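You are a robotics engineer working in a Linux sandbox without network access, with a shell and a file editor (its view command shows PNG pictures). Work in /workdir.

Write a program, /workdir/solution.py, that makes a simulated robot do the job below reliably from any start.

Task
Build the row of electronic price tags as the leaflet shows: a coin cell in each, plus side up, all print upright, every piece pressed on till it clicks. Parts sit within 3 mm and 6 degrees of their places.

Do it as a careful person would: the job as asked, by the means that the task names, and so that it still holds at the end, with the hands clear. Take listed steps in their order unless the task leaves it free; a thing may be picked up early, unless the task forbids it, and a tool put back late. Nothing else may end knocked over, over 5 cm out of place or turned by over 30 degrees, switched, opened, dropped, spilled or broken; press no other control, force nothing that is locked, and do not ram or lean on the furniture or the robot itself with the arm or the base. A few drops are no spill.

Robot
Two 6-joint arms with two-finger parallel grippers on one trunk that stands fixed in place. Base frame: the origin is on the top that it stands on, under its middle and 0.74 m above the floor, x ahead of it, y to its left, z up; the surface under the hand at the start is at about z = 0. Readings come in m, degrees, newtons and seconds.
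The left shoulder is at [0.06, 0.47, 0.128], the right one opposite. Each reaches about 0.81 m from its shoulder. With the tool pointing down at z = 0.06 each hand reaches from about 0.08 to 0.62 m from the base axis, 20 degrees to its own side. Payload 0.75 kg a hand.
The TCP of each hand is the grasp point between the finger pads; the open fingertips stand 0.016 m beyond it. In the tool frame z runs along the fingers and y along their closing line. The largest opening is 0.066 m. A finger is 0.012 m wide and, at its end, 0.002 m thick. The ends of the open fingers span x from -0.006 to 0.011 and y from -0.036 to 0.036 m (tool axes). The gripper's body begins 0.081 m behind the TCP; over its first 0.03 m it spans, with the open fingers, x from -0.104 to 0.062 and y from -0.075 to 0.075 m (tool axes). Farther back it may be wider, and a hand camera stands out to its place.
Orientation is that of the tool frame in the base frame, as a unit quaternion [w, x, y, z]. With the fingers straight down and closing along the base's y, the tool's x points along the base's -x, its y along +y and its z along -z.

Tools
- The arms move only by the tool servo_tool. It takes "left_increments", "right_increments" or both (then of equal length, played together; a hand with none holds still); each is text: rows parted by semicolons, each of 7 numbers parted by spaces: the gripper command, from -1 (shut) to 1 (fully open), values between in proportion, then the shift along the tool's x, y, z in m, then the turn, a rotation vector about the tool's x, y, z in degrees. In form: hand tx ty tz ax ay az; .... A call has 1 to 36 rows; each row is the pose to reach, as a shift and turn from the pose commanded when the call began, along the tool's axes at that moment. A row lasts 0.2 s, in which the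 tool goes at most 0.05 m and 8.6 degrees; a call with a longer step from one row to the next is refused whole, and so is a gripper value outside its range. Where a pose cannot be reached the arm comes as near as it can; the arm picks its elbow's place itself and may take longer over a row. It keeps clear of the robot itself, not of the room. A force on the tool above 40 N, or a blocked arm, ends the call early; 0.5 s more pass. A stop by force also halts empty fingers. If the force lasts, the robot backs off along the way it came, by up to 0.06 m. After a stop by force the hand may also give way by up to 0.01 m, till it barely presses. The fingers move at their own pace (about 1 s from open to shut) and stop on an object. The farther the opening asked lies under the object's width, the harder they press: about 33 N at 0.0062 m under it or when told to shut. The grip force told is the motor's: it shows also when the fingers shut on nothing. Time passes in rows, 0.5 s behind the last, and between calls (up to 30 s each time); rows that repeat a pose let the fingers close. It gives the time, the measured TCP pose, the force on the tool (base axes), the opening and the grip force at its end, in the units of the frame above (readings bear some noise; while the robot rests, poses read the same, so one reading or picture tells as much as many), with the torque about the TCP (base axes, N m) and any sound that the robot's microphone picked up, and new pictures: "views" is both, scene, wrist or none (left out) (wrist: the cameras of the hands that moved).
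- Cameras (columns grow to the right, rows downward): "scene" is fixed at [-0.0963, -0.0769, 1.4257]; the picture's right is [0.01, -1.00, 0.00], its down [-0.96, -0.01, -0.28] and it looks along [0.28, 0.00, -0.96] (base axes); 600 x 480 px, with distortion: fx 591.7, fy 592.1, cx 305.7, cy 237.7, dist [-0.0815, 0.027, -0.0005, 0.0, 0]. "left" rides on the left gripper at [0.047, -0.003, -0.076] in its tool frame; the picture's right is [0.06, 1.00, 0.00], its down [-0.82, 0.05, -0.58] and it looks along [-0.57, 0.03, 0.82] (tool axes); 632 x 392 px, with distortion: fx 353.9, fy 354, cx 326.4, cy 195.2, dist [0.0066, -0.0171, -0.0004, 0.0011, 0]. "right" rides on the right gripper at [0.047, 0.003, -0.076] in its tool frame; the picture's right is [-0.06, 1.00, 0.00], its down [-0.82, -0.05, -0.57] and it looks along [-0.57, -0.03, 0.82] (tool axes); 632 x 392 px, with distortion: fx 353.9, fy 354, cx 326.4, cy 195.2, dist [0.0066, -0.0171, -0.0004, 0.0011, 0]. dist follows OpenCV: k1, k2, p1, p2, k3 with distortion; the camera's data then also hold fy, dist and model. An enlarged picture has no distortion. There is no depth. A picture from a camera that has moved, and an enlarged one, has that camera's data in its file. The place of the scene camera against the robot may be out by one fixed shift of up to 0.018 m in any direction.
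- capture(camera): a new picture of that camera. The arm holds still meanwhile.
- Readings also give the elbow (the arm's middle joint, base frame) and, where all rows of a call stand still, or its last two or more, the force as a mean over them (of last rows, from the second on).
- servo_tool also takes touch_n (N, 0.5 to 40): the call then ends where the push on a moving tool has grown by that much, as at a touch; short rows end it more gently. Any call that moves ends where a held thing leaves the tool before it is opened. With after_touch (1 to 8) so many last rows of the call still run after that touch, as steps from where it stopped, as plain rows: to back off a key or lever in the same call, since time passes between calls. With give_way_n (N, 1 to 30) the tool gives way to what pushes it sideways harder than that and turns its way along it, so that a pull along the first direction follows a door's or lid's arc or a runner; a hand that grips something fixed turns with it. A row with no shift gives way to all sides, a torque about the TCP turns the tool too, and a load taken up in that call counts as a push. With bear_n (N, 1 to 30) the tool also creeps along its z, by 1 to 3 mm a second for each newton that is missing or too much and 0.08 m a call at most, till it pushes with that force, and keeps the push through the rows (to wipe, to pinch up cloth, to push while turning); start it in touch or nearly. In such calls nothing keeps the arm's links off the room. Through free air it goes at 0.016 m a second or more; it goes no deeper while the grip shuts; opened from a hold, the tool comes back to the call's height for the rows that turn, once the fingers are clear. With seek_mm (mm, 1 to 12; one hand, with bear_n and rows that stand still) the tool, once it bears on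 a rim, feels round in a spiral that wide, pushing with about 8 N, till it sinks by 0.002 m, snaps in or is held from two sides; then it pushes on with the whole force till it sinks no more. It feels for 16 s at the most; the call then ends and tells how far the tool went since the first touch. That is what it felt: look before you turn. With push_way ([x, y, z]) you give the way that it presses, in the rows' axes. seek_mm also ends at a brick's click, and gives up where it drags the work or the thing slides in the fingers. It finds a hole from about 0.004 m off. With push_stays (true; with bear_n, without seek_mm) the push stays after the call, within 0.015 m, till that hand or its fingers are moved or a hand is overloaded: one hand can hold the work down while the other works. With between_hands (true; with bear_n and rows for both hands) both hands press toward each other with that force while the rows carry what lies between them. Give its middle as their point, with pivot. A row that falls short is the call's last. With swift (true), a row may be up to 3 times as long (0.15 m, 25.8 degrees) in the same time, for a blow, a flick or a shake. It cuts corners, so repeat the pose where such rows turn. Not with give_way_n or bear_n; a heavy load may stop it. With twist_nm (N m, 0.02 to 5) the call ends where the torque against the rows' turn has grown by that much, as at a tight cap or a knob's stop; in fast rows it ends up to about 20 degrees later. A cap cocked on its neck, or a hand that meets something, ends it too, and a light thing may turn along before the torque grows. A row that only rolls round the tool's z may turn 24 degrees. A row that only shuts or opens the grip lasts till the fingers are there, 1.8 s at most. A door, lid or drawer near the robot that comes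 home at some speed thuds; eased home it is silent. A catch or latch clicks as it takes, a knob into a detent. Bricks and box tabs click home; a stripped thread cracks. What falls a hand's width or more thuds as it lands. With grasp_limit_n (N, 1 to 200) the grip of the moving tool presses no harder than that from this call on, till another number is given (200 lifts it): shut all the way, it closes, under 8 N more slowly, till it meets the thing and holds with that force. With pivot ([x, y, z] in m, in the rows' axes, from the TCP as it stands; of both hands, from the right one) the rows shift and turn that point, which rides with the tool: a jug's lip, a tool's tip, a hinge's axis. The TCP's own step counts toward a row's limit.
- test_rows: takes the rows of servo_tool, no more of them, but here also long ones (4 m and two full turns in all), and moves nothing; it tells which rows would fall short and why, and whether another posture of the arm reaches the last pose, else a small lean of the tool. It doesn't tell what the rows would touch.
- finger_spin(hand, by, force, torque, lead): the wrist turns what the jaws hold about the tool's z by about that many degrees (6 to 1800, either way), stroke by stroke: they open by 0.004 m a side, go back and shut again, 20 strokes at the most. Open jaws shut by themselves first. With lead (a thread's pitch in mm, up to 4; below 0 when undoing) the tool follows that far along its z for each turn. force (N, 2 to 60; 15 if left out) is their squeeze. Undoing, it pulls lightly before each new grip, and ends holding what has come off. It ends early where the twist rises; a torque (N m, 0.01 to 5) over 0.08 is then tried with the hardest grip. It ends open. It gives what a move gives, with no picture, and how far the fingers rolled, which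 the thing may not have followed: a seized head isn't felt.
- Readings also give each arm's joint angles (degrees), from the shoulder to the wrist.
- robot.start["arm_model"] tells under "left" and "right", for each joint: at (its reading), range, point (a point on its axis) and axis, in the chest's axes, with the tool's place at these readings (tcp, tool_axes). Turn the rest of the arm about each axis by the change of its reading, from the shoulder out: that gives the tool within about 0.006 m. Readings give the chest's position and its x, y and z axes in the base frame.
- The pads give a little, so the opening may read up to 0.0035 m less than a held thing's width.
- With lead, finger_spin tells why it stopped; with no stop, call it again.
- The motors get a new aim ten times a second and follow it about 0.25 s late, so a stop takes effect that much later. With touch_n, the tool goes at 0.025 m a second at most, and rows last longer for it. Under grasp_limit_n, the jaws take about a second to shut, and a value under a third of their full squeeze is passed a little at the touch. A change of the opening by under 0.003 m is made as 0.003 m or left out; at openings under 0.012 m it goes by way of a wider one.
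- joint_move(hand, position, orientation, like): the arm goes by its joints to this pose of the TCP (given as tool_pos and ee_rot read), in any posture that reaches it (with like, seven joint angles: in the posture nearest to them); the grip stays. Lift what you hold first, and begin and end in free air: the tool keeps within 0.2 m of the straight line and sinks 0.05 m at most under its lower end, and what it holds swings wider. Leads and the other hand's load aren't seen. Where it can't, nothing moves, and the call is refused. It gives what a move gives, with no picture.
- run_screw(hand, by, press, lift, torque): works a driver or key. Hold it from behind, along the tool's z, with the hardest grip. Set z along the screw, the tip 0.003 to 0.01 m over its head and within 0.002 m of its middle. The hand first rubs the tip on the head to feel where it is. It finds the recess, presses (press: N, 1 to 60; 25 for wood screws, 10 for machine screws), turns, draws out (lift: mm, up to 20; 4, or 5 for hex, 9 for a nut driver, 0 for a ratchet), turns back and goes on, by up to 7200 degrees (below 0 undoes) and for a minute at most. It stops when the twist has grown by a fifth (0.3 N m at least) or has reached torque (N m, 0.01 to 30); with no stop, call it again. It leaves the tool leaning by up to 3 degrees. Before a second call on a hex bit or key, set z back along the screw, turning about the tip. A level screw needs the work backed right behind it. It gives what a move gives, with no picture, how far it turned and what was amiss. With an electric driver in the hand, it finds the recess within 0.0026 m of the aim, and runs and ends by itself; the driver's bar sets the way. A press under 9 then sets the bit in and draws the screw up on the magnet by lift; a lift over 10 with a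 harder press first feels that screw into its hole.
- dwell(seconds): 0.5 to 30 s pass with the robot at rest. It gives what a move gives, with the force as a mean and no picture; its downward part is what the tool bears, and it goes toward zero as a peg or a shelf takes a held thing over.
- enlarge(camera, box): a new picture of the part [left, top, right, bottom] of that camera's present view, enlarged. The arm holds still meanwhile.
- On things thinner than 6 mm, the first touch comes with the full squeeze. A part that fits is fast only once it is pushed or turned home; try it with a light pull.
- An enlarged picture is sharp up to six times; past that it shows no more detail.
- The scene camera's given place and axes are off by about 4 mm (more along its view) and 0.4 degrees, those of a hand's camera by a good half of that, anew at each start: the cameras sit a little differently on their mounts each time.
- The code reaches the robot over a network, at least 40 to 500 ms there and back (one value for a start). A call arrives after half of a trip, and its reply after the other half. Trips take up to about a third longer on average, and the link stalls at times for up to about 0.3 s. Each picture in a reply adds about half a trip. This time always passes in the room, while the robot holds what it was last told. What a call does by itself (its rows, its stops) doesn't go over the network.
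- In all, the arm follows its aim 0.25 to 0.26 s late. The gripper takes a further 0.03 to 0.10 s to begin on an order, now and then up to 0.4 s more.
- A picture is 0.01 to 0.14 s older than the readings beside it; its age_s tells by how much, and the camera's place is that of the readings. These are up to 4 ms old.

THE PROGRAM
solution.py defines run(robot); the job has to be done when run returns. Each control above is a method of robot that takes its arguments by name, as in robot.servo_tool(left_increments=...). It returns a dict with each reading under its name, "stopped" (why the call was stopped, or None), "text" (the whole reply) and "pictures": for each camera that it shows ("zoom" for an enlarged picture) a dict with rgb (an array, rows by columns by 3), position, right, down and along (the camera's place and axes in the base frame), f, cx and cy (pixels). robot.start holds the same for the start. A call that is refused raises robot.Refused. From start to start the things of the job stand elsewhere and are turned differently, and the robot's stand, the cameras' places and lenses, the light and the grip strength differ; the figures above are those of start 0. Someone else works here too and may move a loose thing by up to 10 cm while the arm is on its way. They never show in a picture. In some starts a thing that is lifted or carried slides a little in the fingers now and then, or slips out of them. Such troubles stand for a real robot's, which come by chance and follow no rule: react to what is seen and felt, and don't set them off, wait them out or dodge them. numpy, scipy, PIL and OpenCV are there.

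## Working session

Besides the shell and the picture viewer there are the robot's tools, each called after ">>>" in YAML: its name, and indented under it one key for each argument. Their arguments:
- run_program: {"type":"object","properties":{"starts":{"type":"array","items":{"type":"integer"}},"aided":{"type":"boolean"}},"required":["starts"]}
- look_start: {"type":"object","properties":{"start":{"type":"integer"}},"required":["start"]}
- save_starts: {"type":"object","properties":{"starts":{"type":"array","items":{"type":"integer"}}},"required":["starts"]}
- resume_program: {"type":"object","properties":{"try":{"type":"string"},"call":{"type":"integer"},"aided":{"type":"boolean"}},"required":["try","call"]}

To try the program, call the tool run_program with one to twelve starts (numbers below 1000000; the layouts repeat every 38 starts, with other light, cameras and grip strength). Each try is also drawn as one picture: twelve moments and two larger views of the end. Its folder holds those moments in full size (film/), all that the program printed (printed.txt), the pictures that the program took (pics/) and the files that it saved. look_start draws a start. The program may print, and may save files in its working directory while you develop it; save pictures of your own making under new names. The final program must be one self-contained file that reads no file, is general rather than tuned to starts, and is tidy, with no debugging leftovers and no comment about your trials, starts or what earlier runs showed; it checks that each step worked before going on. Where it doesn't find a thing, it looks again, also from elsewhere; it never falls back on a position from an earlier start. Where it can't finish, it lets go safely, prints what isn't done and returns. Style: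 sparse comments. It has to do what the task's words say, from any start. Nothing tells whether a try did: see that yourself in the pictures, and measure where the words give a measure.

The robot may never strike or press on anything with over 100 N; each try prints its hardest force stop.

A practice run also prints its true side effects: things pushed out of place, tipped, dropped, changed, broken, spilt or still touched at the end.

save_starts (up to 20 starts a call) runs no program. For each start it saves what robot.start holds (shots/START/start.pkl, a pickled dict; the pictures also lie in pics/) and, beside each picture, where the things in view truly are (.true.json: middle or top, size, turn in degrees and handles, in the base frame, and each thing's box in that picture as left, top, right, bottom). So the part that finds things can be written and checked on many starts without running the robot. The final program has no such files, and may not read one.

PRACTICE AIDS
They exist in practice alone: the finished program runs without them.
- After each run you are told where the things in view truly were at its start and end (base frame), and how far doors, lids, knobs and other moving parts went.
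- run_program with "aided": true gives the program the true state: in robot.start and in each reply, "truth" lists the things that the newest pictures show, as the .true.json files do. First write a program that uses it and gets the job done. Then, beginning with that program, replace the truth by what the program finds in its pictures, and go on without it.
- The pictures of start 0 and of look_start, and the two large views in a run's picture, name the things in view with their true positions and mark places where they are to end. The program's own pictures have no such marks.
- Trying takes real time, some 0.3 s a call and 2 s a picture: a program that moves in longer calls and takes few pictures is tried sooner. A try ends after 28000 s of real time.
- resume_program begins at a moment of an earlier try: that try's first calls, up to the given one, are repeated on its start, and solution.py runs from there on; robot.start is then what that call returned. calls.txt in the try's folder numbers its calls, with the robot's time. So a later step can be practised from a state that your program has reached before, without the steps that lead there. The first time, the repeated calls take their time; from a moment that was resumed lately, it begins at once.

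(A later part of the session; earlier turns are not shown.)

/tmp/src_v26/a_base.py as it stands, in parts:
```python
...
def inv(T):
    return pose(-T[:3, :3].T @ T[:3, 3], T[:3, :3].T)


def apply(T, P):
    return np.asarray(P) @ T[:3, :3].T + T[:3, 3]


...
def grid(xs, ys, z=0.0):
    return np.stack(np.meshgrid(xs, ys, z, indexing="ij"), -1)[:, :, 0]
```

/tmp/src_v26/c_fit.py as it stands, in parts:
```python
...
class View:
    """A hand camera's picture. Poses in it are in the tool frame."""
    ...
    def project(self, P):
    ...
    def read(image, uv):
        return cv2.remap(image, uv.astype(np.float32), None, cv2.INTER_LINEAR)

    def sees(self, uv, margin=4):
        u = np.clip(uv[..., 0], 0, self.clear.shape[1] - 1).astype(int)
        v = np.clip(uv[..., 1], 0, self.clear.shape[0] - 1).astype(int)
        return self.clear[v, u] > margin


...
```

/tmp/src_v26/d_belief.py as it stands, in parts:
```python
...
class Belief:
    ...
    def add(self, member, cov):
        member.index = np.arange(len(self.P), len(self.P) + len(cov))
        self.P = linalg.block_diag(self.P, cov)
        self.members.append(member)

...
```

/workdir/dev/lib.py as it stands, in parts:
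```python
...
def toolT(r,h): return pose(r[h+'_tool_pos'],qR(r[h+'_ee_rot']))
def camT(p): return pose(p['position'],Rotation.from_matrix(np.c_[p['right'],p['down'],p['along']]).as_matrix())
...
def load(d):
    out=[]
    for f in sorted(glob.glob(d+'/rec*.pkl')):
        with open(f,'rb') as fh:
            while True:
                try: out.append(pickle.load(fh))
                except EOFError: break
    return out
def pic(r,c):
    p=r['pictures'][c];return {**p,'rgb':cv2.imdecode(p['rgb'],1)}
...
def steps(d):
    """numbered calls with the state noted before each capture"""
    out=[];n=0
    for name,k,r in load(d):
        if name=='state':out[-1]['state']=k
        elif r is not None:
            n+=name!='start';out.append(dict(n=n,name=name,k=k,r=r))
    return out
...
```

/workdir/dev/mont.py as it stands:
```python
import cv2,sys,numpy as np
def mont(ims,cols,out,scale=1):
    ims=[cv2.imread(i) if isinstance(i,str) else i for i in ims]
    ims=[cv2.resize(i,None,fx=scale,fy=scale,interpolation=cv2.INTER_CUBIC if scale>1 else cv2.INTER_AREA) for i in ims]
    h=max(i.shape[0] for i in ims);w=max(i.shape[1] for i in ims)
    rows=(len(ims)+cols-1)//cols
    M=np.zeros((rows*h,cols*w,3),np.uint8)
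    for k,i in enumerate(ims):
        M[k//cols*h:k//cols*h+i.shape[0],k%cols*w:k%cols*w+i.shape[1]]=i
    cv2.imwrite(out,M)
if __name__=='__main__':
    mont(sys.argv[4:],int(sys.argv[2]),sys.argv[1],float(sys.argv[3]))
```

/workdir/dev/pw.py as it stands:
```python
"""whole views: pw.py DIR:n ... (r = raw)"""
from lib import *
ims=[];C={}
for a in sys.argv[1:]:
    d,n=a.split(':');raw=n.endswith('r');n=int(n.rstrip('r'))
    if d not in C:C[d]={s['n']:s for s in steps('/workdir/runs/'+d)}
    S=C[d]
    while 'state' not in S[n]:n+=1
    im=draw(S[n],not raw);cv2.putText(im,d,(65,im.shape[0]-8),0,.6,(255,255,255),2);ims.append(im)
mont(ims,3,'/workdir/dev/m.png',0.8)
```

```bash
cd /workdir/runs; grep -n -E "stop" 033_start118/log.txt | head -70; echo; grep -n -E "MISHAP|PLAN|RELAY|DRAG" 033_start118/log.txt | head -60; cat 033_start118/printed.txt
```

```text
8:  20   64 p8      try stop [ 0.423 -0.354 -0.002] 0 1.0 0.98 30 0
11:  20   64 p8    found stop [ 0.424 -0.354 -0.002] 1.98 inf True
24:  28   93 p12      try stop [ 0.428 -0.348 -0.002] 0 0.83 1.0 58 3
26:  28   93 p12    found stop [ 0.428 -0.349 -0.003] 1.82 3.7 True
29:  30  101 p13      try stop [ 0.42  -0.342 -0.002] 0 0.89 0.99 45 0
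34:  30  101 p13    found stop [ 0.423 -0.346 -0.004] 1.88 0.6 True
36:  32  106 p14      try stop [ 0.42  -0.345 -0.002] 0 1.0 0.98 26 2
39:  32  106 p14    found stop [ 0.42  -0.342 -0.002] 1.98 1.0 True
691: 546 1016 p192 PLAN stop [ 0.424 -0.344 -0.001] 0.185 right 0.0
692: 549 1021 p193    see stop 1.0 79 [-2.8  0.3  5.2  0.8  1.1 -0.4] 7
693: 549 1021 p193 pick miss stop [ 3.6  0.4 49.5] 1
694: 551 1023 p194    see stop 0.99 88 [-1.1  0.3  2.2  1.6 -1.4  0.5] 5
695: 551 1023 p194 pick miss stop [-0.1 -0.3 19.5] 1
696: 553 1026 p195    see stop 0.92 90 [-0.6  0.2  0.8  1.  -1.5  0.6] 5
697: 553 1026 p195 pick miss stop [ 1.7  0.8 -0.1] 1
699: 556 1028 p196    see stop 0.64 76 [ 0.1 -0.  -1.1 -0.9 -0.7  0. ] 0
701: 558 1032 p197    see stop 0.83 72 [ 0.2 -0.5 -1.4 -0.6  7.1 -0.2] 8
703: 560 1034 p198    see stop 0.76 75 [ 0.4 -0.3 -0.9 -2.2 -0.6 -0.3] 0
706: 562 1037 p199    see stop 0.52 71 [ 0.8  0.3 -1.2  2.1  2.7  1. ] 4
707: 562 1037 p199    see stop 0.49 69 [ 0.9  0.3 -1.6  1.5  2.8  0.7] 4
708: 562 1037 p199    lost stop 0.49 69
710: 562 1037 p199   miss stop [-0.7  1.2  5.9  0.2  0.2  0.1] False True true -0.2 2.5 6 yaw -1 tilt 2
711: 565 1041 p200    see stop 0.42 73 [-0.7 -0.6 -1.3 -0.9  3.5 -0.3] 4
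712: 565 1041 p200    see stop 0.45 73 [-0.9 -0.3 -0.8  0.7  3.5  0.4] 4
713: 565 1041 p200    lost stop 0.45 73
715: 565 1041 p200   miss stop [-0.1  0.4  0.9 -0.1 -0.3  0. ] False True true -0.2 1.5 1 yaw -1 tilt 2
721: 569 1051 p200 SEATED stop
722: 571 1054 p200 PUT stop true -0.2 -1.7 0 yaw 0 tilt 0
723: 574 1058 p201      try stop [ 0.33  -0.21  -0.002] 0 1.0 0.97 35 1
724: 574 1058 p201      try stop [ 0.332 -0.211 -0.002] 0 1.0 0.97 48 3
725: 574 1058 p201      try stop [ 0.333 -0.211 -0.002] 0 1.0 0.95 49 2
726: 576 1061 p202      try stop [ 0.333 -0.216 -0.002] 0 1.0 0.99 34 1
727: 576 1061 p202      try stop [ 0.334 -0.216 -0.002] 0 1.0 0.98 32 2
728: 576 1061 p202      try stop [ 0.333 -0.215 -0.002] 0 1.0 0.98 34 1
729: 580 1071 p204      try stop [ 0.335 -0.209 -0.002] 0 1.0 0.87 27 2
730: 580 1071 p204      try stop [ 0.34  -0.21  -0.002] 0 0.94 0.86 33 2
731: 582 1077 p205      try stop [ 0.333 -0.216 -0.002] 0 1.0 0.98 30 1
732: 582 1077 p205      try stop [ 0.332 -0.215 -0.002] 0 0.92 0.98 26 0
733: 582 1077 p205      try stop [ 0.335 -0.216 -0.002] 0 1.0 0.98 35 2
734: 584 1080 p206      try stop [ 0.331 -0.212 -0.002] 0 0.9 0.98 42 2
735: 589 1095 p208      try stop [ 0.333 -0.222 -0.002] 0 0.98 0.97 42 2
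736: 617 1162 p221      try stop [ 0.33  -0.21  -0.002] 0 1.0 0.98 36 0
737: 617 1162 p221      try stop [ 0.331 -0.212 -0.002] 0 1.0 0.96 43 1
738: 617 1162 p221      try stop [ 0.331 -0.211 -0.002] 0 1.0 0.96 44 2
739: 621 1168 p223      try stop [ 0.333 -0.219 -0.002] 0 0.98 0.99 51 1
740: 625 1177 p225      try stop [ 0.33  -0.21  -0.002] 0 1.0 0.98 37 2
741: 625 1177 p225      try stop [ 0.329 -0.213 -0.002] 0 0.95 0.98 37 2
742: 627 1183 p226      try stop [ 0.333 -0.216 -0.002] 0 1.0 0.99 41 2
743: 627 1183 p226      try stop [ 0.334 -0.215 -0.002] 0 1.0 0.99 39 3
744: 627 1183 p226      try stop [ 0.336 -0.216 -0.002] 0 1.0 0.98 31 2

64:  32  106 p14 PLAN back [0.201 0.197 0.001] 0.057 left -1.02
94:  61  175 p23 PLAN back [0.425 0.183 0.001] 0.135 right -9.0
95:  61  175 p23 DRAG -9.23 left 50 [-0.047 -0.016 -0.   ]
96:  61  175 p23 RELAY -6.35 left [ 0.16 -0.04  0.  ]
100:  64  185 p24 MISHAP a part lies otherwise than it seemed
101:  64  185 p24 PLAN back [0.416 0.316 0.001] 0.135 right -9.0
102:  64  185 p24 DRAG -10.05 left 35 [-0.05   0.004  0.   ]
103:  64  185 p24 RELAY -7.87 left [ 0.16 -0.04  0.  ]
106:  66  190 p25 MISHAP a part lies otherwise than it seemed
107:  66  190 p25 PLAN back [ 0.417  0.316 -0.   ] 0.135 right -9.0
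108:  66  190 p25 DRAG -10.05 left 35 [-0.05   0.003  0.   ]
109:  66  190 p25 RELAY -7.33 left [ 0.16 -0.04  0.  ]
112:  68  193 p26 MISHAP a part lies otherwise than it seemed
113:  68  193 p26 PLAN back [ 0.417  0.316 -0.   ] 0.135 right -9.0
114:  68  193 p26 DRAG -10.02 left 35 [-0.05   0.003  0.   ]
115:  68  193 p26 RELAY -7.96 left [ 0.16 -0.04  0.  ]
116:  68  193 p26 MISHAP a back part is out of reach
117:  68  193 p26 PLAN back [0.425 0.181 0.002] 0.135 right -9.5
118:  68  193 p26 DRAG -9.68 left 50 [-0.047 -0.016  0.   ]
119:  68  193 p26 RELAY -7.49 left [ 0.16 -0.04  0.  ]
123:  70  200 p27 MISHAP a part lies otherwise than it seemed
124:  70  200 p27 PLAN back [0.425 0.181 0.002] 0.135 right -9.5
125:  70  200 p27 DRAG -9.66 left 50 [-0.047 -0.016  0.   ]
126:  70  200 p27 RELAY -7.57 left [ 0.16 -0.04  0.  ]
130:  72  202 p28 MISHAP a part lies otherwise than it seemed
131:  72  202 p28 PLAN back [0.425 0.181 0.001] 0.135 right -9.5
132:  72  202 p28 DRAG -9.66 left 50 [-0.047 -0.016  0.   ]
133:  72  202 p28 RELAY -7.67 left [ 0.16 -0.04  0.  ]
134:  72  202 p28 MISHAP a back part is out of reach
141: 102  282 p42 PLAN back [0.262 0.487 0.002] -0.057 left -3.59
142: 102  282 p42 RELAY -1.63 left [ 0.18 -0.04  0.  ]
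156: 124  318 p49 PLAN back [ 0.18  -0.041  0.001] 0.135 right 0.0
192: 154  366 p58 PLAN back [0.427 0.182 0.   ] -0.057 left -10.67
193: 154  366 p58 DRAG -9.23 left 50 [-0.048 -0.016  0.   ]
194: 154  366 p58 RELAY -10.78 left [ 0.18 -0.04  0.  ]
195: 154  366 p58 MISHAP a back part is out of reach
206: 184  442 p72 PLAN back [0.425 0.181 0.001] -0.135 left 0.0
237: 209  485 p80 PLAN back [0.416 0.317 0.001] -0.057 left -5.55
238: 209  485 p80 DRAG -3.14 left 35 [-0.045 -0.022  0.   ]
243: 217  503 p82 PLAN back [ 0.379  0.294 -0.   ] -0.057 left -1.68
273: 247  552 p91 PLAN cell [0.266 0.069 0.013] -0.147 left -0.01
317: 274  590 p101 PLAN cell [0.263 0.018 0.013] -0.069 left -0.01
368: 304  631 p112 PLAN cell [ 0.261 -0.033  0.013] 0.123 right -0.01
418: 332  677 p122 PLAN cell [ 0.259 -0.081  0.014] 0.045 right -0.01
462: 362  719 p133 PLAN red [ 0.308 -0.45   0.002] 0.057 right 0.0
495: 387  765 p141 PLAN green [ 0.231 -0.279 -0.001] -0.057 right -0.4
525: 412  803 p149 PLAN black [ 0.231 -0.17   0.002] 0.135 right -0.5
632: 492  923 p175 PLAN orange [ 0.43  -0.181  0.004] -0.135 right -1.54
663: 519  974 p183 PLAN flag [ 0.456  0.002 -0.   ] 0.0 right -1.29
691: 546 1016 p192 PLAN stop [ 0.424 -0.344 -0.001] 0.185 right 0.0
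Stopped: a part or the rail can't be found. Not fitted: stop
```

View /workdir/runs/033_start118/film.png

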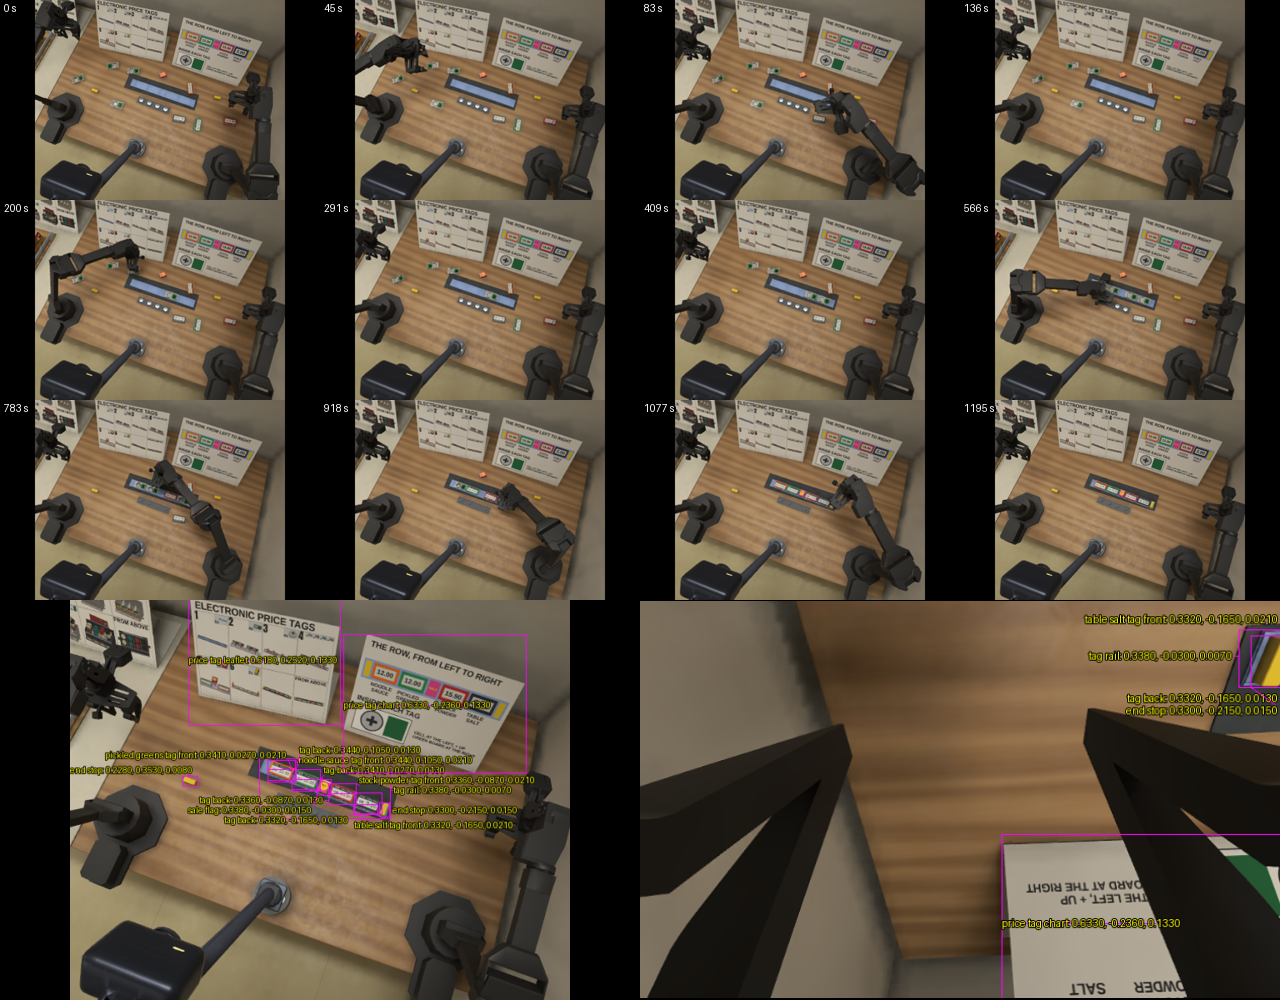

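```bash
cd /workdir/dev; python3 pw.py 033_start118:4r 033_start118:6r 033_start118:8r 033_start118:10r 033_start118:12r 033_start118:14r 033_start118:16r 033_start118:20r 033_start118:28r; sed -n 1,63p ../runs/033_start118/log.txt | cut -c1-140; cat lib.py
```

```text
  11   27 p4      try back [0.213 0.216 0.001] 0 0.94 0.72 276 2
  11   27 p4    found back [0.22  0.213 0.004] 1.66 inf True
  13   37 p5      try back [0.421 0.192 0.001] 0 0.91 0.82 338 2
  13   37 p5      try back [0.422 0.326 0.001] 0 0.93 0.84 291 1
  13   37 p5    found back [0.421 0.325 0.006] 1.77 inf True
  13   37 p5    found back [ 0.42   0.188 -0.006] 1.72 inf True
  20   64 p8      try black [ 0.249 -0.162  0.003] 0 0.99 0.9 136 3
  20   64 p8      try stop [ 0.423 -0.354 -0.002] 0 1.0 0.98 30 0
  20   64 p8      try green [ 0.24  -0.267  0.003] 0 0.97 0.9 156 1
  20   64 p8      try orange [ 0.45  -0.195  0.003] 0 0.97 0.9 159 2
  20   64 p8    found stop [ 0.424 -0.354 -0.002] 1.98 inf True
  20   64 p8    found black [ 0.252 -0.165  0.007] 1.89 inf True
  20   64 p8    found orange [ 0.451 -0.194 -0.004] 1.87 inf True
  20   64 p8    found green [ 0.248 -0.273  0.003] 1.87 inf True
  22   70 p9      try black [ 0.228 -0.153  0.003] 0 0.83 0.91 144 0
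  22   70 p9      try back [0.457 0.177 0.001] 0 0.83 0.7 133 3
  22   70 p9      try flag [ 0.473  0.003 -0.002] 0 0.91 0.89 58 0
  22   70 p9    found flag [ 0.471  0.002 -0.   ] 1.8 inf True
  22   70 p9    found black [ 0.231 -0.153  0.005] 1.74 7.2 True
  22   70 p9    found back [ 0.425  0.177 -0.005] 1.53 3.9 True
  24   77 p10      try flag [ 0.234 -0.154 -0.002] 0 0.8 0.13 55 3
  26   83 p11      try black [ 0.234 -0.173  0.003] 0 1.0 0.87 170 0
  26   83 p11    found black [ 0.233 -0.174  0.01 ] 1.87 4.1 True
  28   93 p12      try stop [ 0.428 -0.348 -0.002] 0 0.83 1.0 58 3
  28   93 p12      try orange [ 0.436 -0.184  0.003] 0 0.9 0.91 182 3
  28   93 p12    found stop [ 0.428 -0.349 -0.003] 1.82 3.7 True
  28   93 p12    found orange [ 0.43  -0.18   0.004] 1.81 4.4 True
  30  101 p13      try black [ 0.228 -0.171  0.003] 0 1.0 0.9 158 3
  30  101 p13      try stop [ 0.42  -0.342 -0.002] 0 0.89 0.99 45 0
  30  101 p13      try green [ 0.232 -0.276  0.003] 0 0.94 0.84 195 2
  30  101 p13      try red [ 0.306 -0.449  0.003] 0 1.0 0.91 142 0
  30  101 p13    found red [ 0.306 -0.446  0.005] 1.91 inf True
  30  101 p13    found black [ 0.229 -0.169  0.008] 1.9 1.5 True
  30  101 p13    found stop [ 0.423 -0.346 -0.004] 1.88 0.6 True
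  30  101 p13    found green [ 0.23  -0.277  0.003] 1.78 1.3 True
  32  106 p14      try stop [ 0.42  -0.345 -0.002] 0 1.0 0.98 26 2
  32  106 p14      try red [ 0.304 -0.445  0.003] 0 0.88 0.9 169 1
  32  106 p14      try orange [ 0.43  -0.178  0.003] 0 0.96 0.91 165 3
  32  106 p14    found stop [ 0.42  -0.342 -0.002] 1.98 1.0 True
  32  106 p14    found orange [ 0.429 -0.18   0.004] 1.87 0.9 True
  32  106 p14    found red [ 0.308 -0.447  0.005] 1.78 1.0 True
  32  106 p14    located rail [ 0.348 -0.03   0.   ] 0.69
  32  106 p14    see rail 0.72 189 [-16.1  -0.2  -2.8   0.5   1.9  -1.2] 1
  32  106 p14    see rail 0.54 578 [ 0.5  1.8  5.1 -1.1  0.9 -0.1] 1
  32  106 p14    see rail 0.54 575 [ 0.3  2.   5.7 -0.3  1.1 -0.1] 1
  32  106 p14    lost rail 0.54 575
  32  106 p14    see rail 0.81 350 [ 6.  -0.4  2.7  0.7 -1.6  0.1] 1
  32  106 p14    see rail 0.84 198 [ 5.3  3.5  8.  -1.3 -3.1  0.7] 2
  32  106 p14    see rail 0.65 285 [-0.5 -2.5  3.7 -0.8  0.2 -0.1] 0
  32  106 p14    see rail 0.66 271 [-0.4 -2.6  3.1  0.3 -0.3  0. ] 0
  32  106 p14    lost rail 0.66 271
  32  106 p14    see rail 0.56 725 [-2.1 -0.5  3.7  1.1 -0.3 -0.3] 1
  32  106 p14    see rail 0.59 705 [-2.2 -0.7  3.4  0.9 -0.2 -0.3] 1
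  32  106 p14    lost rail 0.59 705
  32  106 p14    see rail 1.0 123 [-1.6  4.7 -7.4 14.5 -4.1 -1.4] 17
  32  106 p14    see rail 0.92 370 [ 0.4 -2.6  0.9 -1.3  0.6 -0.2] 1
  32  106 p14    see rail 0.94 145 [-1.  -0.9  1.3 -1.9  0.4 -0. ] 0
  32  106 p14    see rail 0.85 195 [-6.  -1.   1.  -5.8  4.3 -1.1] 2
  32  106 p14    located stand [ 0.261 -0.001  0.   ] 0.8
  32  106 p14    see stand 0.99 165 [  0.1  -0.7 -10.4  -8.2  -2.6   2.1] 2
  32  106 p14    see stand 0.94 109 [-3.8 -1.5  1.5  5.1  3.2 -0.4] 2
  32  106 p14    see stand 1.0 160 [ 1.9 -2.  -5.9 -1.6  0.3 -1.1] 2
  32  106 p14    see stand 0.87 127 [ 3.6 -1.3 -2.9 -2.8 -2.2  0.6] 3
import glob,pickle,sys,time,os
_src=''.join(open(f).read() for f in sorted(glob.glob('/workdir/src/[a-y]_*.py')))
open('/tmp/_all.py','w').write(_src)
exec(compile(_src,'/tmp/_all.py','exec'))
from mont import mont
np.set_printoptions(suppress=True,precision=3,linewidth=200)
def qR(q): return Rotation.from_quat([q[1],q[2],q[3],q[0]]).as_matrix()
def toolT(r,h): return pose(r[h+'_tool_pos'],qR(r[h+'_ee_rot']))
def camT(p): return pose(p['position'],Rotation.from_matrix(np.c_[p['right'],p['down'],p['along']]).as_matrix())
KIND={'tag rail':'rail','coin cell':'cell','end stop':'stop','tag back':'back','sale flag':'flag','noodle sauce tag front':'orange','pickled greens tag front':'green','stock powder tag front':'red','table salt tag front':'black','cell stand':'stand'}
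def trueT(t): return flat(t['centre'][0],t['centre'][1],t['centre'][2]-t['size'][2]/2,t['yaw']*DEG)
def overlay(view,fits,S=2):
    im=cv2.resize(view.rgb[...,::-1].clip(0,255).astype('u1'),None,fx=S,fy=S,interpolation=cv2.INTER_CUBIC)
    for f in fits:
        if not hasattr(f,'edges'):continue
        for uv,ok in zip(f.edges.uv,f.edges.found):
            cv2.circle(im,tuple(int(v) for v in ((uv+.5)*S-.5)*8),6,(0,255,0) if ok else (0,0,255),-1,cv2.LINE_AA,3)
    return im
def show(x): return np.r_[x[:3]/MM,x[3:]/DEG]
def load(d):
    out=[]
    for f in sorted(glob.glob(d+'/rec*.pkl')):
        with open(f,'rb') as fh:
            while True:
                try: out.append(pickle.load(fh))
                except EOFError: break
    return out
def pic(r,c):
    p=r['pictures'][c];return {**p,'rgb':cv2.imdecode(p['rgb'],1)}
def rundir(n): return glob.glob('/workdir/runs/%03d_*'%n)[0]
def views(d):
    out=[]
    for n,k,r in load(d):
        if r and "left_tool_pos" in r:last=r
        if r and n!="start":
            for h in('left','right'):
                if h in r.get('pictures',{}):
                    p=pic(r,h);Tt=toolT(last,h);v=View(p,inv(Tt)@camT(p),last[h+"_finger_gap"]);v.last=last;v.T=Tt;v.hand=h;v.r=r;out.append(v)
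    return out
def aims(d,h):
    L=load(d);k=Linkage(L[0][2],h);cur=toolT(L[0][2],h);q0=k.inverse(cur)
    for n,kw,r in L:
        if n=='joint_move' and kw['hand']==h: cur=pose(kw['position'],qR(kw['orientation']));q0=k.inverse(toolT(r,h))
        if n=='servo_tool' and h+'_increments' in kw:
            rows=np.array([[float(x) for x in row.split()] for row in kw[h+'_increments'].split(';')])
            a0=k.inverse(cur);cur=cur@twist(rows[-1,1:]*np.repeat([1,DEG],3));q=k.inverse(toolT(r,h))
            yield dict(a0=a0,a=k.inverse(cur),q0=q0,q=q,rows=rows,kw=kw,r=r)
            q0=q
            if r['stopped']:cur=toolT(r,h)
def steps(d):
    """numbered calls with the state noted before each capture"""
    out=[];n=0
    for name,k,r in load(d):
        if name=='state':out[-1]['state']=k
        elif r is not None:
            n+=name!='start';out.append(dict(n=n,name=name,k=k,r=r))
    return out
def draw(s,edges=True,S=1):
    st=s['state'];v=View(pic(s['r'],st['hand']),st['mount'],st['gap'])
    im=cv2.resize(v.rgb[...,::-1].astype('u1'),None,fx=S,fy=S,interpolation=cv2.INTER_CUBIC)
    for kind,T,held,cov,_ in st['things'] if edges else():
        G=inv(st['pose'])@T;e=visible_edges(v,SHAPES[kind],G)
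        for uv in v.project(apply(G,e[0]))[::2]:cv2.circle(im,tuple(int(x) for x in ((uv+.5)*S-.5)*8),5,(255,0,255) if held else (255,255,0),-1,cv2.LINE_AA,3)
    cv2.putText(im,str(s['n']),(5,im.shape[0]-8),0,.7,(255,255,255),2);return im
def truths(d):
    tr=[]
    for n,k,r in load(d):
        for t in (r or {}).get('truth',[]):
            if KIND.get(t['name']) and all(o['name']!=t['name'] or norm(np.subtract(t['centre'],o['centre']))>.01 for o in tr):tr.append(t)
    return tr
```

View /workdir/dev/m.png

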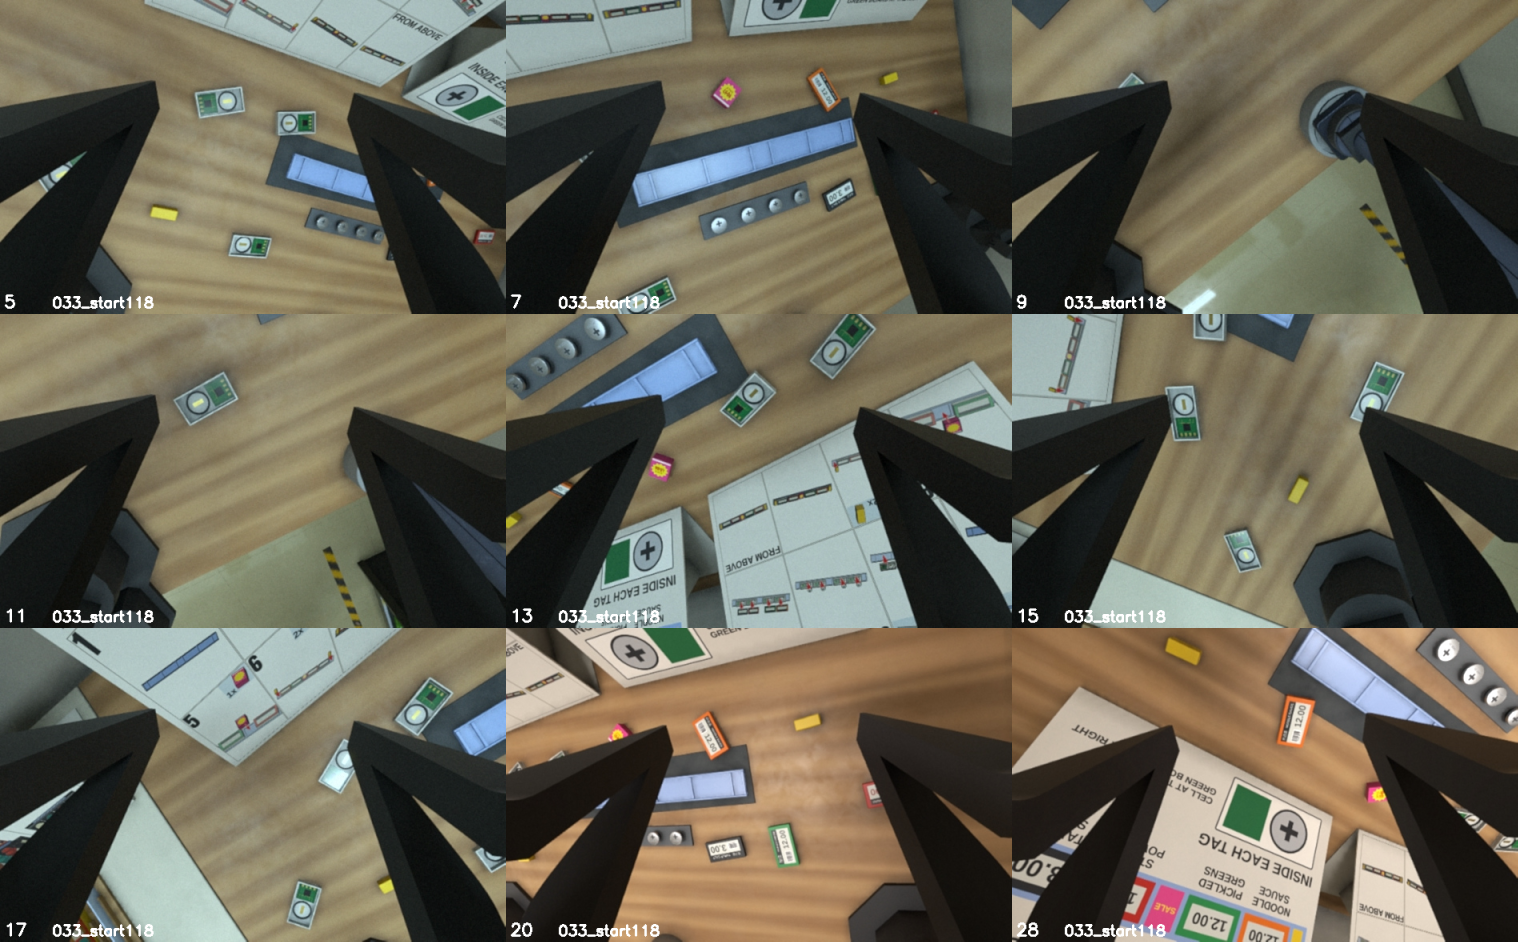

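```bash
cd /workdir/dev; ls ../shots | wc -l; ls ../shots | tr '\n' ' '; cat > t49.py <<'E'
"""wood tint per camera: start picture vs survey views"""
from lib import *
def tints(v,tool):
    P=grid(np.arange(0.08,0.36,0.005),np.arange(-0.5,0.5,0.005)).reshape(-1,3)
    Q=apply(inv(tool),P);uv=v.project(Q);ok=v.sees(uv)&(apply(v.to_camera,Q)[:,2]>.03)
    c=v.read(v.sharp,uv[ok][None])[0] if ok.sum() else np.zeros((0,3))
    l=np.log(c+8);t=l[:,:2]-l[:,1:];k=(t.sum(1)>0.3)
    return (np.median(t[k],0) if k.sum()>50 else np.full(2,np.nan)),k.sum(),ok.sum(),np.median(c[k],0) if k.sum()>50 else 0
seen=set()
for d in sorted(glob.glob('/workdir/runs/0[23]*'),reverse=True):
    s=d.split('start')[1]
    if s in seen:continue
    try:L=load(d)
    except Exception as e:continue
    if not L or L[0][2]['time_s']>0:continue
    seen.add(s);st=L[0][2];o=[]
    S=[x for x in steps(d) if 'state' in x and x['n']<33]
    for h in('left','right'):
        p=pic(st,h);T=toolT(st,h);v=View(p,inv(T)@camT(p),.066);t,k,n,c=tints(v,T)
        ts=np.array([tints(View(pic(x['r'],h),x['state']['mount'],.066),x['state']['pose'])[0] for x in S if x['state']['hand']==h])
        o.append('%s %4d/%4d sv %s +-%s c %s'%(t.round(2),k,n,np.nanmedian(ts,0).round(2),np.nanstd(ts,0).round(2),np.round(c)))
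    print('%4s'%s,' | '.join(o),flush=True)
E
python3 t49.py 2>&1 | grep -v Warn
```

```text
38
0 1 10 11 12 13 14 15 16 17 18 19 2 20 21 22 23 24 25 26 27 28 29 3 30 31 32 33 34 35 36 37 4 5 6 7 8 9  125 [nan nan]    0/   0 sv [0.22 0.36] +-[0.   0.01] c 0 | [0.22 0.36]  940/1014 sv [0.22 0.35] +-[0.01 0.02] c [179. 143.  98.]
 124 [nan nan]   43/ 501 sv [0.22 0.37] +-[0.   0.02] c 0 | [0.29 0.42] 1008/1810 sv [0.24 0.38] +-[0.01 0.01] c [128.  93.  58.]
 123 [0.23 0.3 ]  399/ 755 sv [0.24 0.31] +-[0.   0.01] c [152. 119.  84.] | [0.32 0.35]  859/ 982 sv [0.3  0.33] +-[0.01 0.01] c [132.  93.  61.]
 122 [0.26 0.36]   84/ 486 sv [0.23 0.32] +-[0.   0.01] c [172. 131.  88.] | [0.26 0.36]  128/ 130 sv [0.23 0.32] +-[0.01 0.01] c [119.  89.  60.]
 121 [0.18 0.3 ]  150/ 561 sv [0.17 0.28] +-[0.   0.01] c [186. 154. 112.] | [0.21 0.33] 1090/1681 sv [0.18 0.28] +-[0.01 0.01] c [149. 118.  83.]
 120 [0.25 0.36]  898/1686 sv [0.23 0.36] +-[0.   0.01] c [168. 128.  87.] | [0.24 0.35]  518/ 933 sv [0.21 0.34] +-[0.01 0.01] c [107.  82.  55.]
 119 [0.27 0.39]  504/1708 sv [0.23 0.34] +-[0.   0.01] c [140. 105.  69.] | [0.28 0.39] 1158/1581 sv [0.24 0.35] +-[0.01 0.01] c [136. 100.  64.]
 118 [nan nan]    0/   0 sv [0.08 0.26] +-[0.   0.01] c 0 | [0.25 0.3 ]  572/ 799 sv [0.24 0.32] +-[0.01 0.01] c [156. 120.  88.]
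 117 [0.19 0.29]  274/1672 sv [0.18 0.25] +-[0.   0.01] c [177. 143. 105.] | [0.22 0.3 ]  218/ 223 sv [0.21 0.29] +-[0.01 0.02] c [153. 120.  87.]
 116 [0.27 0.32]  137/ 406 sv [0.27 0.33] +-[0.   0.01] c [195. 148. 105.] | [0.29 0.36]  269/ 462 sv [0.25 0.33] +-[0.01 0.01] c [154. 113.  76.]
 115 [nan nan]    0/   0 sv [0.19 0.3 ] +-[0.   0.01] c 0 | [0.2  0.25]  307/ 358 sv [0.21 0.26] +-[0.01 0.01] c [172. 139. 107.]
 114 [0.25 0.36]  197/ 449 sv [0.24 0.37] +-[0.   0.01] c [176. 134.  91.] | [0.25 0.4 ]  530/ 865 sv [0.22 0.36] +-[0.01 0.01] c [120.  91.  58.]
  65 [0.2  0.33] 1371/1690 sv [0.19 0.31] +-[0.   0.01] c [144. 117.  81.] | [nan nan]    0/   0 sv [0.22 0.33] +-[0.01 0.02] c 0
  62 [nan nan]   22/ 480 sv [0.23 0.33] +-[0.   0.01] c 0 | [0.3 0.4]  594/ 666 sv [0.26 0.36] +-[0.01 0.01] c [144. 104.  67.]
  48 [nan nan]   42/ 441 sv [0.2  0.34] +-[0.   0.02] c 0 | [0.24 0.35]  961/1830 sv [0.21 0.32] +-[0.01 0.01] c [135. 103.  69.]
  45 [0.31 0.4 ]  127/ 513 sv [0.29 0.38] +-[0.   0.01] c [174. 125.  81.] | [0.37 0.43]  572/ 986 sv [0.33 0.39] +-[0.01 0.01] c [138.  92.  57.]
  43 [nan nan]    0/   0 sv [0.26 0.41] +-[0.   0.01] c 0 | [0.28 0.46]  601/ 682 sv [0.26 0.45] +-[0.01 0.01] c [122.  89.  53.]
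  39 [nan nan]    0/   0 sv [0.23 0.34] +-[0.   0.01] c 0 | [0.23 0.34]  262/ 302 sv [0.24 0.35] +-[0.01 0.01] c [157. 123.  87.]
  37 [0.22 0.35]  170/ 484 sv [0.23 0.35] +-[0.   0.01] c [157. 121.  82.] | [0.24 0.35] 1206/1483 sv [0.21 0.32] +-[0.02 0.01] c [126.  97.  65.]
  36 [0.23 0.36]  487/1633 sv [0.22 0.33] +-[0.   0.01] c [184. 142.  93.] | [0.21 0.3 ]  501/ 939 sv [0.18 0.28] +-[0.01 0.01] c [135. 107.  76.]
  35 [nan nan]    0/   0 sv [0.27 0.32] +-[0.   0.01] c 0 | [nan nan]    0/   0 sv [0.23 0.33] +-[0.01 0.02] c 0
  33 [0.29 0.39]  167/ 453 sv [0.27 0.39] +-[0.   0.01] c [170. 125.  82.] | [0.29 0.37]  719/ 892 sv [0.29 0.37] +-[0.01 0.01] c [140. 100.  67.]
  32 [0.21 0.34]  750/1631 sv [0.21 0.33] +-[0.   0.02] c [168. 134.  92.] | [nan nan]    0/   0 sv [0.22 0.33] +-[0.01 0.01] c 0
  30 [0.24 0.35]  215/ 415 sv [0.24 0.36] +-[0.   0.01] c [159. 122.  83.] | [0.31 0.4 ]  210/ 449 sv [0.27 0.37] +-[0.01 0.01] c [144. 101.  66.]
  29 [0.22 0.32]  260/ 471 sv [0.22 0.34] +-[0.   0.01] c [151. 118.  83.] | [0.29 0.39]  723/ 975 sv [0.26 0.36] +-[0.01 0.01] c [150. 110.  72.]
  27 [0.24 0.32] 1369/1665 sv [0.22 0.3 ] +-[0.   0.01] c [195. 153. 109.] | [nan nan]    0/   0 sv [0.24 0.31] +-[0.01 0.01] c 0
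  25 [0.23 0.34]  110/ 605 sv [0.23 0.34] +-[0.   0.01] c [162. 127.  87.] | [0.26 0.36]  699/ 914 sv [0.23 0.33] +-[0.01 0.01] c [163. 123.  82.]
  23 [0.26 0.33]  346/ 447 sv [0.25 0.34] +-[0.   0.01] c [162. 124.  87.] | [0.29 0.37]  722/1136 sv [0.25 0.34] +-[0.01 0.  ] c [138. 101.  68.]
  28 [0.25 0.38]  313/ 529 sv [0.25 0.39] +-[0.   0.01] c [156. 118.  78.] | [0.26 0.41]  755/1114 sv [0.23 0.38] +-[0.01 0.01] c [148. 111.  71.]
  26 [0.25 0.37]  101/ 487 sv [0.25 0.35] +-[0.   0.01] c [177. 136.  91.] | [0.22 0.36] 1014/1778 sv [0.18 0.3 ] +-[0.01 0.01] c [132. 103.  70.]
   9 [0.26 0.4 ]  434/ 785 sv [0.27 0.41] +-[0.   0.01] c [187. 142.  91.] | [0.28 0.42]  943/1096 sv [0.26 0.39] +-[0.01 0.02] c [168. 124.  76.]
   8 [0.26 0.4 ]  104/ 526 sv [0.24 0.37] +-[0.   0.01] c [145. 110.  71.] | [0.28 0.4 ]  755/1444 sv [0.24 0.36] +-[0.01 0.01] c [127.  93.  60.]
   6 [nan nan]    0/   0 sv [0.15 0.24] +-[0.   0.01] c 0 | [0.24 0.31]  497/ 906 sv [0.22 0.28] +-[0.01 0.01] c [149. 114.  81.]
   4 [nan nan]    0/   0 sv [0.22 0.33] +-[0.01 0.01] c 0 | [nan nan]    0/   0 sv [0.21 0.32] +-[0.01 0.01] c 0
  21 [0.24 0.29]  444/1638 sv [0.23 0.28] +-[0.   0.01] c [135. 104.  74.] | [0.23 0.27]  501/ 842 sv [0.22 0.28] +-[0.01 0.01] c [104.  81.  60.]
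   2 [0.35 0.41] 1037/1683 sv [0.34 0.39] +-[0.   0.01] c [139.  93.  62.] | [0.27 0.36] 1398/2043 sv [0.24 0.33] +-[0.01 0.01] c [132.  98.  66.]
  18 [nan nan]    7/   7 sv [0.27 0.36] +-[0.   0.01] c 0 | [0.31 0.42]  296/ 934 sv [0.26 0.36] +-[0.02 0.01] c [196. 139.  88.]
  17 [0.23 0.34]   82/ 438 sv [0.21 0.3 ] +-[0.   0.01] c [214. 168. 117.] | [0.27 0.38]  511/ 804 sv [0.23 0.32] +-[0.01 0.02] c [159. 118.  79.]
  16 [0.27 0.36]  137/ 464 sv [0.26 0.36] +-[0.   0.01] c [154. 116.  78.] | [0.35 0.43]  167/ 293 sv [0.31 0.38] +-[0.02 0.01] c [121.  83.  51.]
  15 [0.3  0.37] 1054/1682 sv [0.29 0.36] +-[0.   0.01] c [167. 121.  80.] | [0.28 0.36] 1079/1427 sv [0.28 0.36] +-[0.01 0.01] c [161. 119.  82.]
  14 [nan nan]    0/   0 sv [0.22 0.36] +-[0.   0.01] c 0 | [0.22 0.37]  649/1262 sv [0.19 0.34] +-[0.01 0.01] c [157. 123.  80.]
  22 [0.26 0.41]  347/ 502 sv [0.24 0.4 ] +-[0.   0.01] c [165. 124.  80.] | [0.33 0.43]  769/ 793 sv [0.32 0.44] +-[0.01 0.  ] c [131.  92.  58.]
  20 [0.21 0.34]   93/ 496 sv [0.2  0.33] +-[0.   0.01] c [180. 146. 101.] | [nan nan]    0/   0 sv [0.23 0.36] +-[0.01 0.02] c 0
  19 [0.22 0.31] 1458/1693 sv [0.2 0.3] +-[0.   0.01] c [155. 124.  88.] | [0.23 0.35]  806/ 897 sv [0.2  0.31] +-[0.01 0.01] c [137. 106.  73.]
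  13 [0.19 0.31]  416/1666 sv [0.18 0.27] +-[0.   0.01] c [192. 157. 114.] | [0.21 0.35]  914/1999 sv [0.19 0.3 ] +-[0.01 0.02] c [176. 139.  95.]
  12 [0.25 0.33] 1616/1641 sv [0.21 0.27] +-[0.   0.01] c [139. 106.  74.] | [0.23 0.29] 1368/1368 sv [0.2  0.27] +-[0.01 0.01] c [149. 117.  85.]
  11 [0.26 0.35]  999/1670 sv [0.25 0.34] +-[0.   0.01] c [153. 114.  78.] | [0.25 0.34] 1479/1842 sv [0.22 0.33] +-[0.01 0.01] c [139. 106.  73.]
   7 [0.24 0.36]  111/ 450 sv [0.24 0.35] +-[0.   0.01] c [176. 137.  93.] | [0.27 0.38]  501/ 960 sv [0.22 0.34] +-[0.01 0.01] c [140. 104.  69.]
  34 [0.23 0.36]  394/ 892 sv [0.22 0.33] +-[0.   0.01] c [180. 141.  95.] | [0.28 0.4 ]  164/ 225 sv [0.24 0.33] +-[0.02 0.01] c [166. 123.  80.]
   3 [0.23 0.31]  206/1687 sv [0.21 0.27] +-[0.   0.01] c [152. 118.  86.] | [nan nan]    0/   0 sv [0.21 0.27] +-[0.02 0.01] c 0
  24 [nan nan]   14/ 537 sv [0.25 0.38] +-[0.   0.01] c 0 | [0.25 0.4 ]  863/1039 sv [0.22 0.37] +-[0.01 0.01] c [167. 128.  80.]
   1 [nan nan]    0/   0 sv [0.29 0.4 ] +-[0.   0.01] c 0 | [0.24 0.34]  535/ 721 sv [0.24 0.35] +-[0.01 0.01] c [149. 116.  81.]
   0 [0.24 0.32]  247/ 514 sv [0.23 0.33] +-[0.   0.01] c [144. 111.  78.] | [0.31 0.39] 1567/2119 sv [0.28 0.36] +-[0.01 0.  ] c [129.  91.  60.]
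   5 [nan nan]    0/   0 sv [0.21 0.37] +-[0.   0.01] c 0 | [0.2  0.34]  562/ 577 sv [0.19 0.34] +-[0.01 0.01] c [142. 116.  79.]
  31 [0.23 0.38] 1083/1648 sv [0.22 0.36] +-[0.   0.01] c [213. 166. 110.] | [0.25 0.38] 1235/1629 sv [0.22 0.35] +-[0.01 0.02] c [154. 118.  77.]
  10 [0.27 0.39]   65/ 570 sv [0.26 0.37] +-[0.01 0.02] c [185. 139.  93.] | [0.22 0.37]  527/ 835 sv [0.2  0.35] +-[0.01 0.01] c [149. 116.  75.]
```

```bash
cd /workdir/runs; awk '$1>=298 && $1<=350' 033_start125/log.txt | cut -c1-170 | head -120; cat 033_start125/printed.txt
```

```text
 298  584 p103    see rail 0.63 1203 [ 0.5  0.9 -0.1  0.5  0.  -0.1] 1
 298  584 p103    plus 0.75
 298  584 p103 SIGN [ 0.2 -0.1]
 298  584 p103 SEATED cell
 298  584 p103 PUT cell true -0.4 0.5 0 yaw 1 tilt 0
 298  584 p103 PLAN cell [ 0.279 -0.121  0.014] -0.069 right -1.9
 302  601 p104    see cell 1.0 74 [ 0.8 -0.5 -2.4 -3.9 -3.7  0.3] 3
 302  601 p104    see stand 0.82 207 [ 0.4  0.5  1.5  2.2  0.1 -0. ] 3
 302  601 p104 pick miss cell [-1.1 -1.  49. ] 0
 304  603 p105    see cell 0.94 78 [ 0.9 -0.3 -1.1 -2.7 -1.9  0.5] 2
 304  603 p105    see stand 0.78 219 [ 0.3  0.3  1.   1.9 -0.  -0. ] 4
 304  603 p105 pick miss cell [-0.5 -0.7 18.6] 0
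 307  608 p106    see cell 0.92 80 [ 0.3 -0.5 -0.4 -1.4 -0.2  0.2] 1
 307  608 p106 FELT right cell 0.1 [ 46.4   1.5 -76.1]
 310  612 p107    see cell 0.87 79 [ 0.7 -0.2 -1.3 -1.8 -2.5 -0. ] 2
 310  612 p107    see stand 0.76 206 [ 0.2 -0.   0.6  2.1 -0.3  0.2] 6
 310  612 p107 pick miss cell [0.6 1.5 0.8] 0
 313  615 p108    see cell 0.86 79 [ 0.5 -0.5 -1.  -0.4 -3.1  0.1] 2
 313  615 p108    see stand 0.82 203 [ 0.2  0.4  1.3  1.6  0.2 -0.2] 4
 313  615 p108 pick miss cell [ 0.4 -0.1 -0. ] 0
 314  617 p108 shut 0.0228
 316  618 p109    see cell 0.84 63 [-0.   0.4 -0.8  1.4  0.2  0.4] 1
 316  618 p109    see stand 0.74 230 [ 0.6  0.1  1.   3.7  0.9 -0.4] 12
 316  618 p109 held [ 0.3 -0.3 -0.3  0.5  0.1  0.5]
 317  621 p109 !! servo_tool stopped in row 7 (right hand): the held thing left the tool; the commanded pose is now the measured one stopped in row 7 (right hand): the he
 317  621 p109 MISHAP the part slipped
 321  624 p110    see rail 0.83 1688 [-0.8 -0.2  1.   0.5 -0.3 -0. ] 1
 321  624 p110    plus 0.46
 321  624 p110 SIGN None
 324  628 p111    see rail 0.85 1869 [-0.2  0.2  0.6  0.3  0.2 -0.1] 0
 324  628 p111 SIGN None
 327  633 p112    see rail 0.78 1538 [-0.8 -0.1  0.2 -0.2  0.2  0.1] 0
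 327  633 p112    plus 0.46
 327  633 p112 SIGN None
 328  633 p113    see cell 0.4 81 [ 5.2 -5.6  1.  -0.7 -2.3 -0.9] 11
 328  633 p113    see cell 0.38 79 [ 0.9 -9.2 -0.3 -2.  -2.1 -0.8] 17
 328  633 p113    lost cell 0.38 79
 328  633 p113    see rail 0.78 1406 [ 0.  -0.1 -0.2  0.1  0.1 -0. ] 0
 328  633 p113 LOSE cell [ 0.455 -0.043  0.051]
 329  633 p114       disc [ 0.383 -0.05   0.014] 0.95 0
 329  633 p114       disc [ 0.383 -0.05   0.014] 0.8 60
 329  633 p114       disc [ 0.385 -0.05   0.014] 0.58 44
 329  633 p114       disc [ 0.385 -0.05   0.014] 0.55 44
 329  633 p114      try cell [ 0.383 -0.05   0.009] 0 0.77 0.13 81 2
 329  633 p114      try cell [ 0.384 -0.054  0.011] 44 0.77 0.13 74 28
 329  633 p114      try cell [0.447 0.001 0.006] 0 0.9 0.26 80 6
 333  649 p115      try cell [0.446 0.002 0.006] 0 0.8 0.05 82 5
 333  649 p115      try cell [ 0.408 -0.108  0.006] 0 0.94 0.8 82 2
 336  657 p116       disc [ 0.38  -0.055  0.014] 0.62 0
 336  657 p116       disc [ 0.38  -0.055  0.014] 0.54 60
 336  657 p116      try cell [ 0.38  -0.055  0.009] 0 0.88 0.02 52 6
 336  657 p116      try cell [0.445 0.004 0.006] 0 0.86 0.17 73 2
 339  664 p117       disc [ 0.383 -0.052  0.014] 0.76 0
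 339  664 p117       disc [ 0.383 -0.052  0.014] 0.7 60
 339  664 p117       disc [ 0.383 -0.05   0.014] 0.6 44
 339  664 p117       disc [ 0.383 -0.05   0.014] 0.48 44
 339  664 p117      try cell [ 0.379 -0.052  0.012] 60 0.76 0.04 79 37
 339  664 p117      try cell [ 0.381 -0.048  0.011] 44 0.78 0.04 77 37
 339  664 p117      try cell [ 0.381 -0.053  0.011] 44 0.75 0.04 77 33
 339  664 p117      try cell [0.445 0.005 0.006] 0 0.81 0.09 68 14
 343  676 p118      try cell [ 0.382 -0.05   0.006] 0 0.83 0.01 53 11
 343  676 p118      try cell [0.447 0.003 0.006] 0 0.78 -0.07 54 2
 343  676 p118      try cell [ 0.409 -0.107  0.006] 0 1.0 0.74 56 11
 346  683 p119      try cell [ 0.377 -0.051  0.006] 0 0.79 0.07 52 5
 346  683 p119      try cell [0.446 0.003 0.006] 0 0.92 0.24 37 1
 349  689 p120      try cell [ 0.379 -0.051  0.006] 0 0.88 0.0 48 6
 349  689 p120      try cell [0.445 0.005 0.006] 0 0.9 0.33 42 0
 349  689 p120      try cell [ 0.41  -0.1    0.006] 0 0.98 0.3 42 13
Stopped: a part or the rail can't be found. Not fitted: cell, orange, green, red, black, flag, stop, stop
```

```bash
cd /workdir/dev; python3 pw.py 033_start125:313r 033_start125:316r 033_start125:318r 033_start125:322r 033_start125:327r 033_start125:330r 033_start125:333r 033_start125:336r 033_start125:339r; python3 - <<'E'
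from lib import *
for s in steps('/workdir/runs/033_start125'):
    if 310<s['n']<345:
        for t in s['r'].get('truth',[]):
            if t['name']=='coin cell' and t['centre'][2]<.012 or t['name']=='coin cell' and t['tilt']>5:print(s['n'],t['centre'],t['tilt'],t['yaw'])
E
```

```text
317 [0.383, -0.049, 0.006] 180 -108.0
318 [0.383, -0.049, 0.006] 180 -108.0
319 [0.383, -0.049, 0.006] 180 -108.0
320 [0.383, -0.049, 0.006] 180 -108.0
321 [0.383, -0.049, 0.006] 180 -108.0
322 [0.383, -0.049, 0.006] 180 -108.0
323 [0.383, -0.049, 0.006] 180 -108.0
324 [0.383, -0.049, 0.006] 180 -108.0
325 [0.383, -0.049, 0.006] 180 -108.0
326 [0.383, -0.049, 0.006] 180 -108.0
327 [0.383, -0.049, 0.006] 180 -108.0
328 [0.383, -0.049, 0.006] 180 -108.0
329 [0.383, -0.049, 0.006] 180 -108.0
330 [0.383, -0.049, 0.006] 180 -108.0
331 [0.383, -0.049, 0.006] 180 -108.0
332 [0.383, -0.049, 0.006] 180 -108.0
333 [0.383, -0.049, 0.006] 180 -108.0
334 [0.383, -0.049, 0.006] 180 -108.0
335 [0.383, -0.049, 0.006] 180 -108.0
336 [0.383, -0.049, 0.006] 180 -108.0
337 [0.383, -0.049, 0.006] 180 -108.0
338 [0.383, -0.049, 0.006] 180 -108.0
339 [0.383, -0.049, 0.006] 180 -108.0
340 [0.383, -0.049, 0.006] 180 -108.0
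341 [0.383, -0.049, 0.006] 180 -108.0
342 [0.383, -0.049, 0.006] 180 -108.0
343 [0.383, -0.049, 0.006] 180 -108.0
344 [0.383, -0.049, 0.006] 180 -108.0
```

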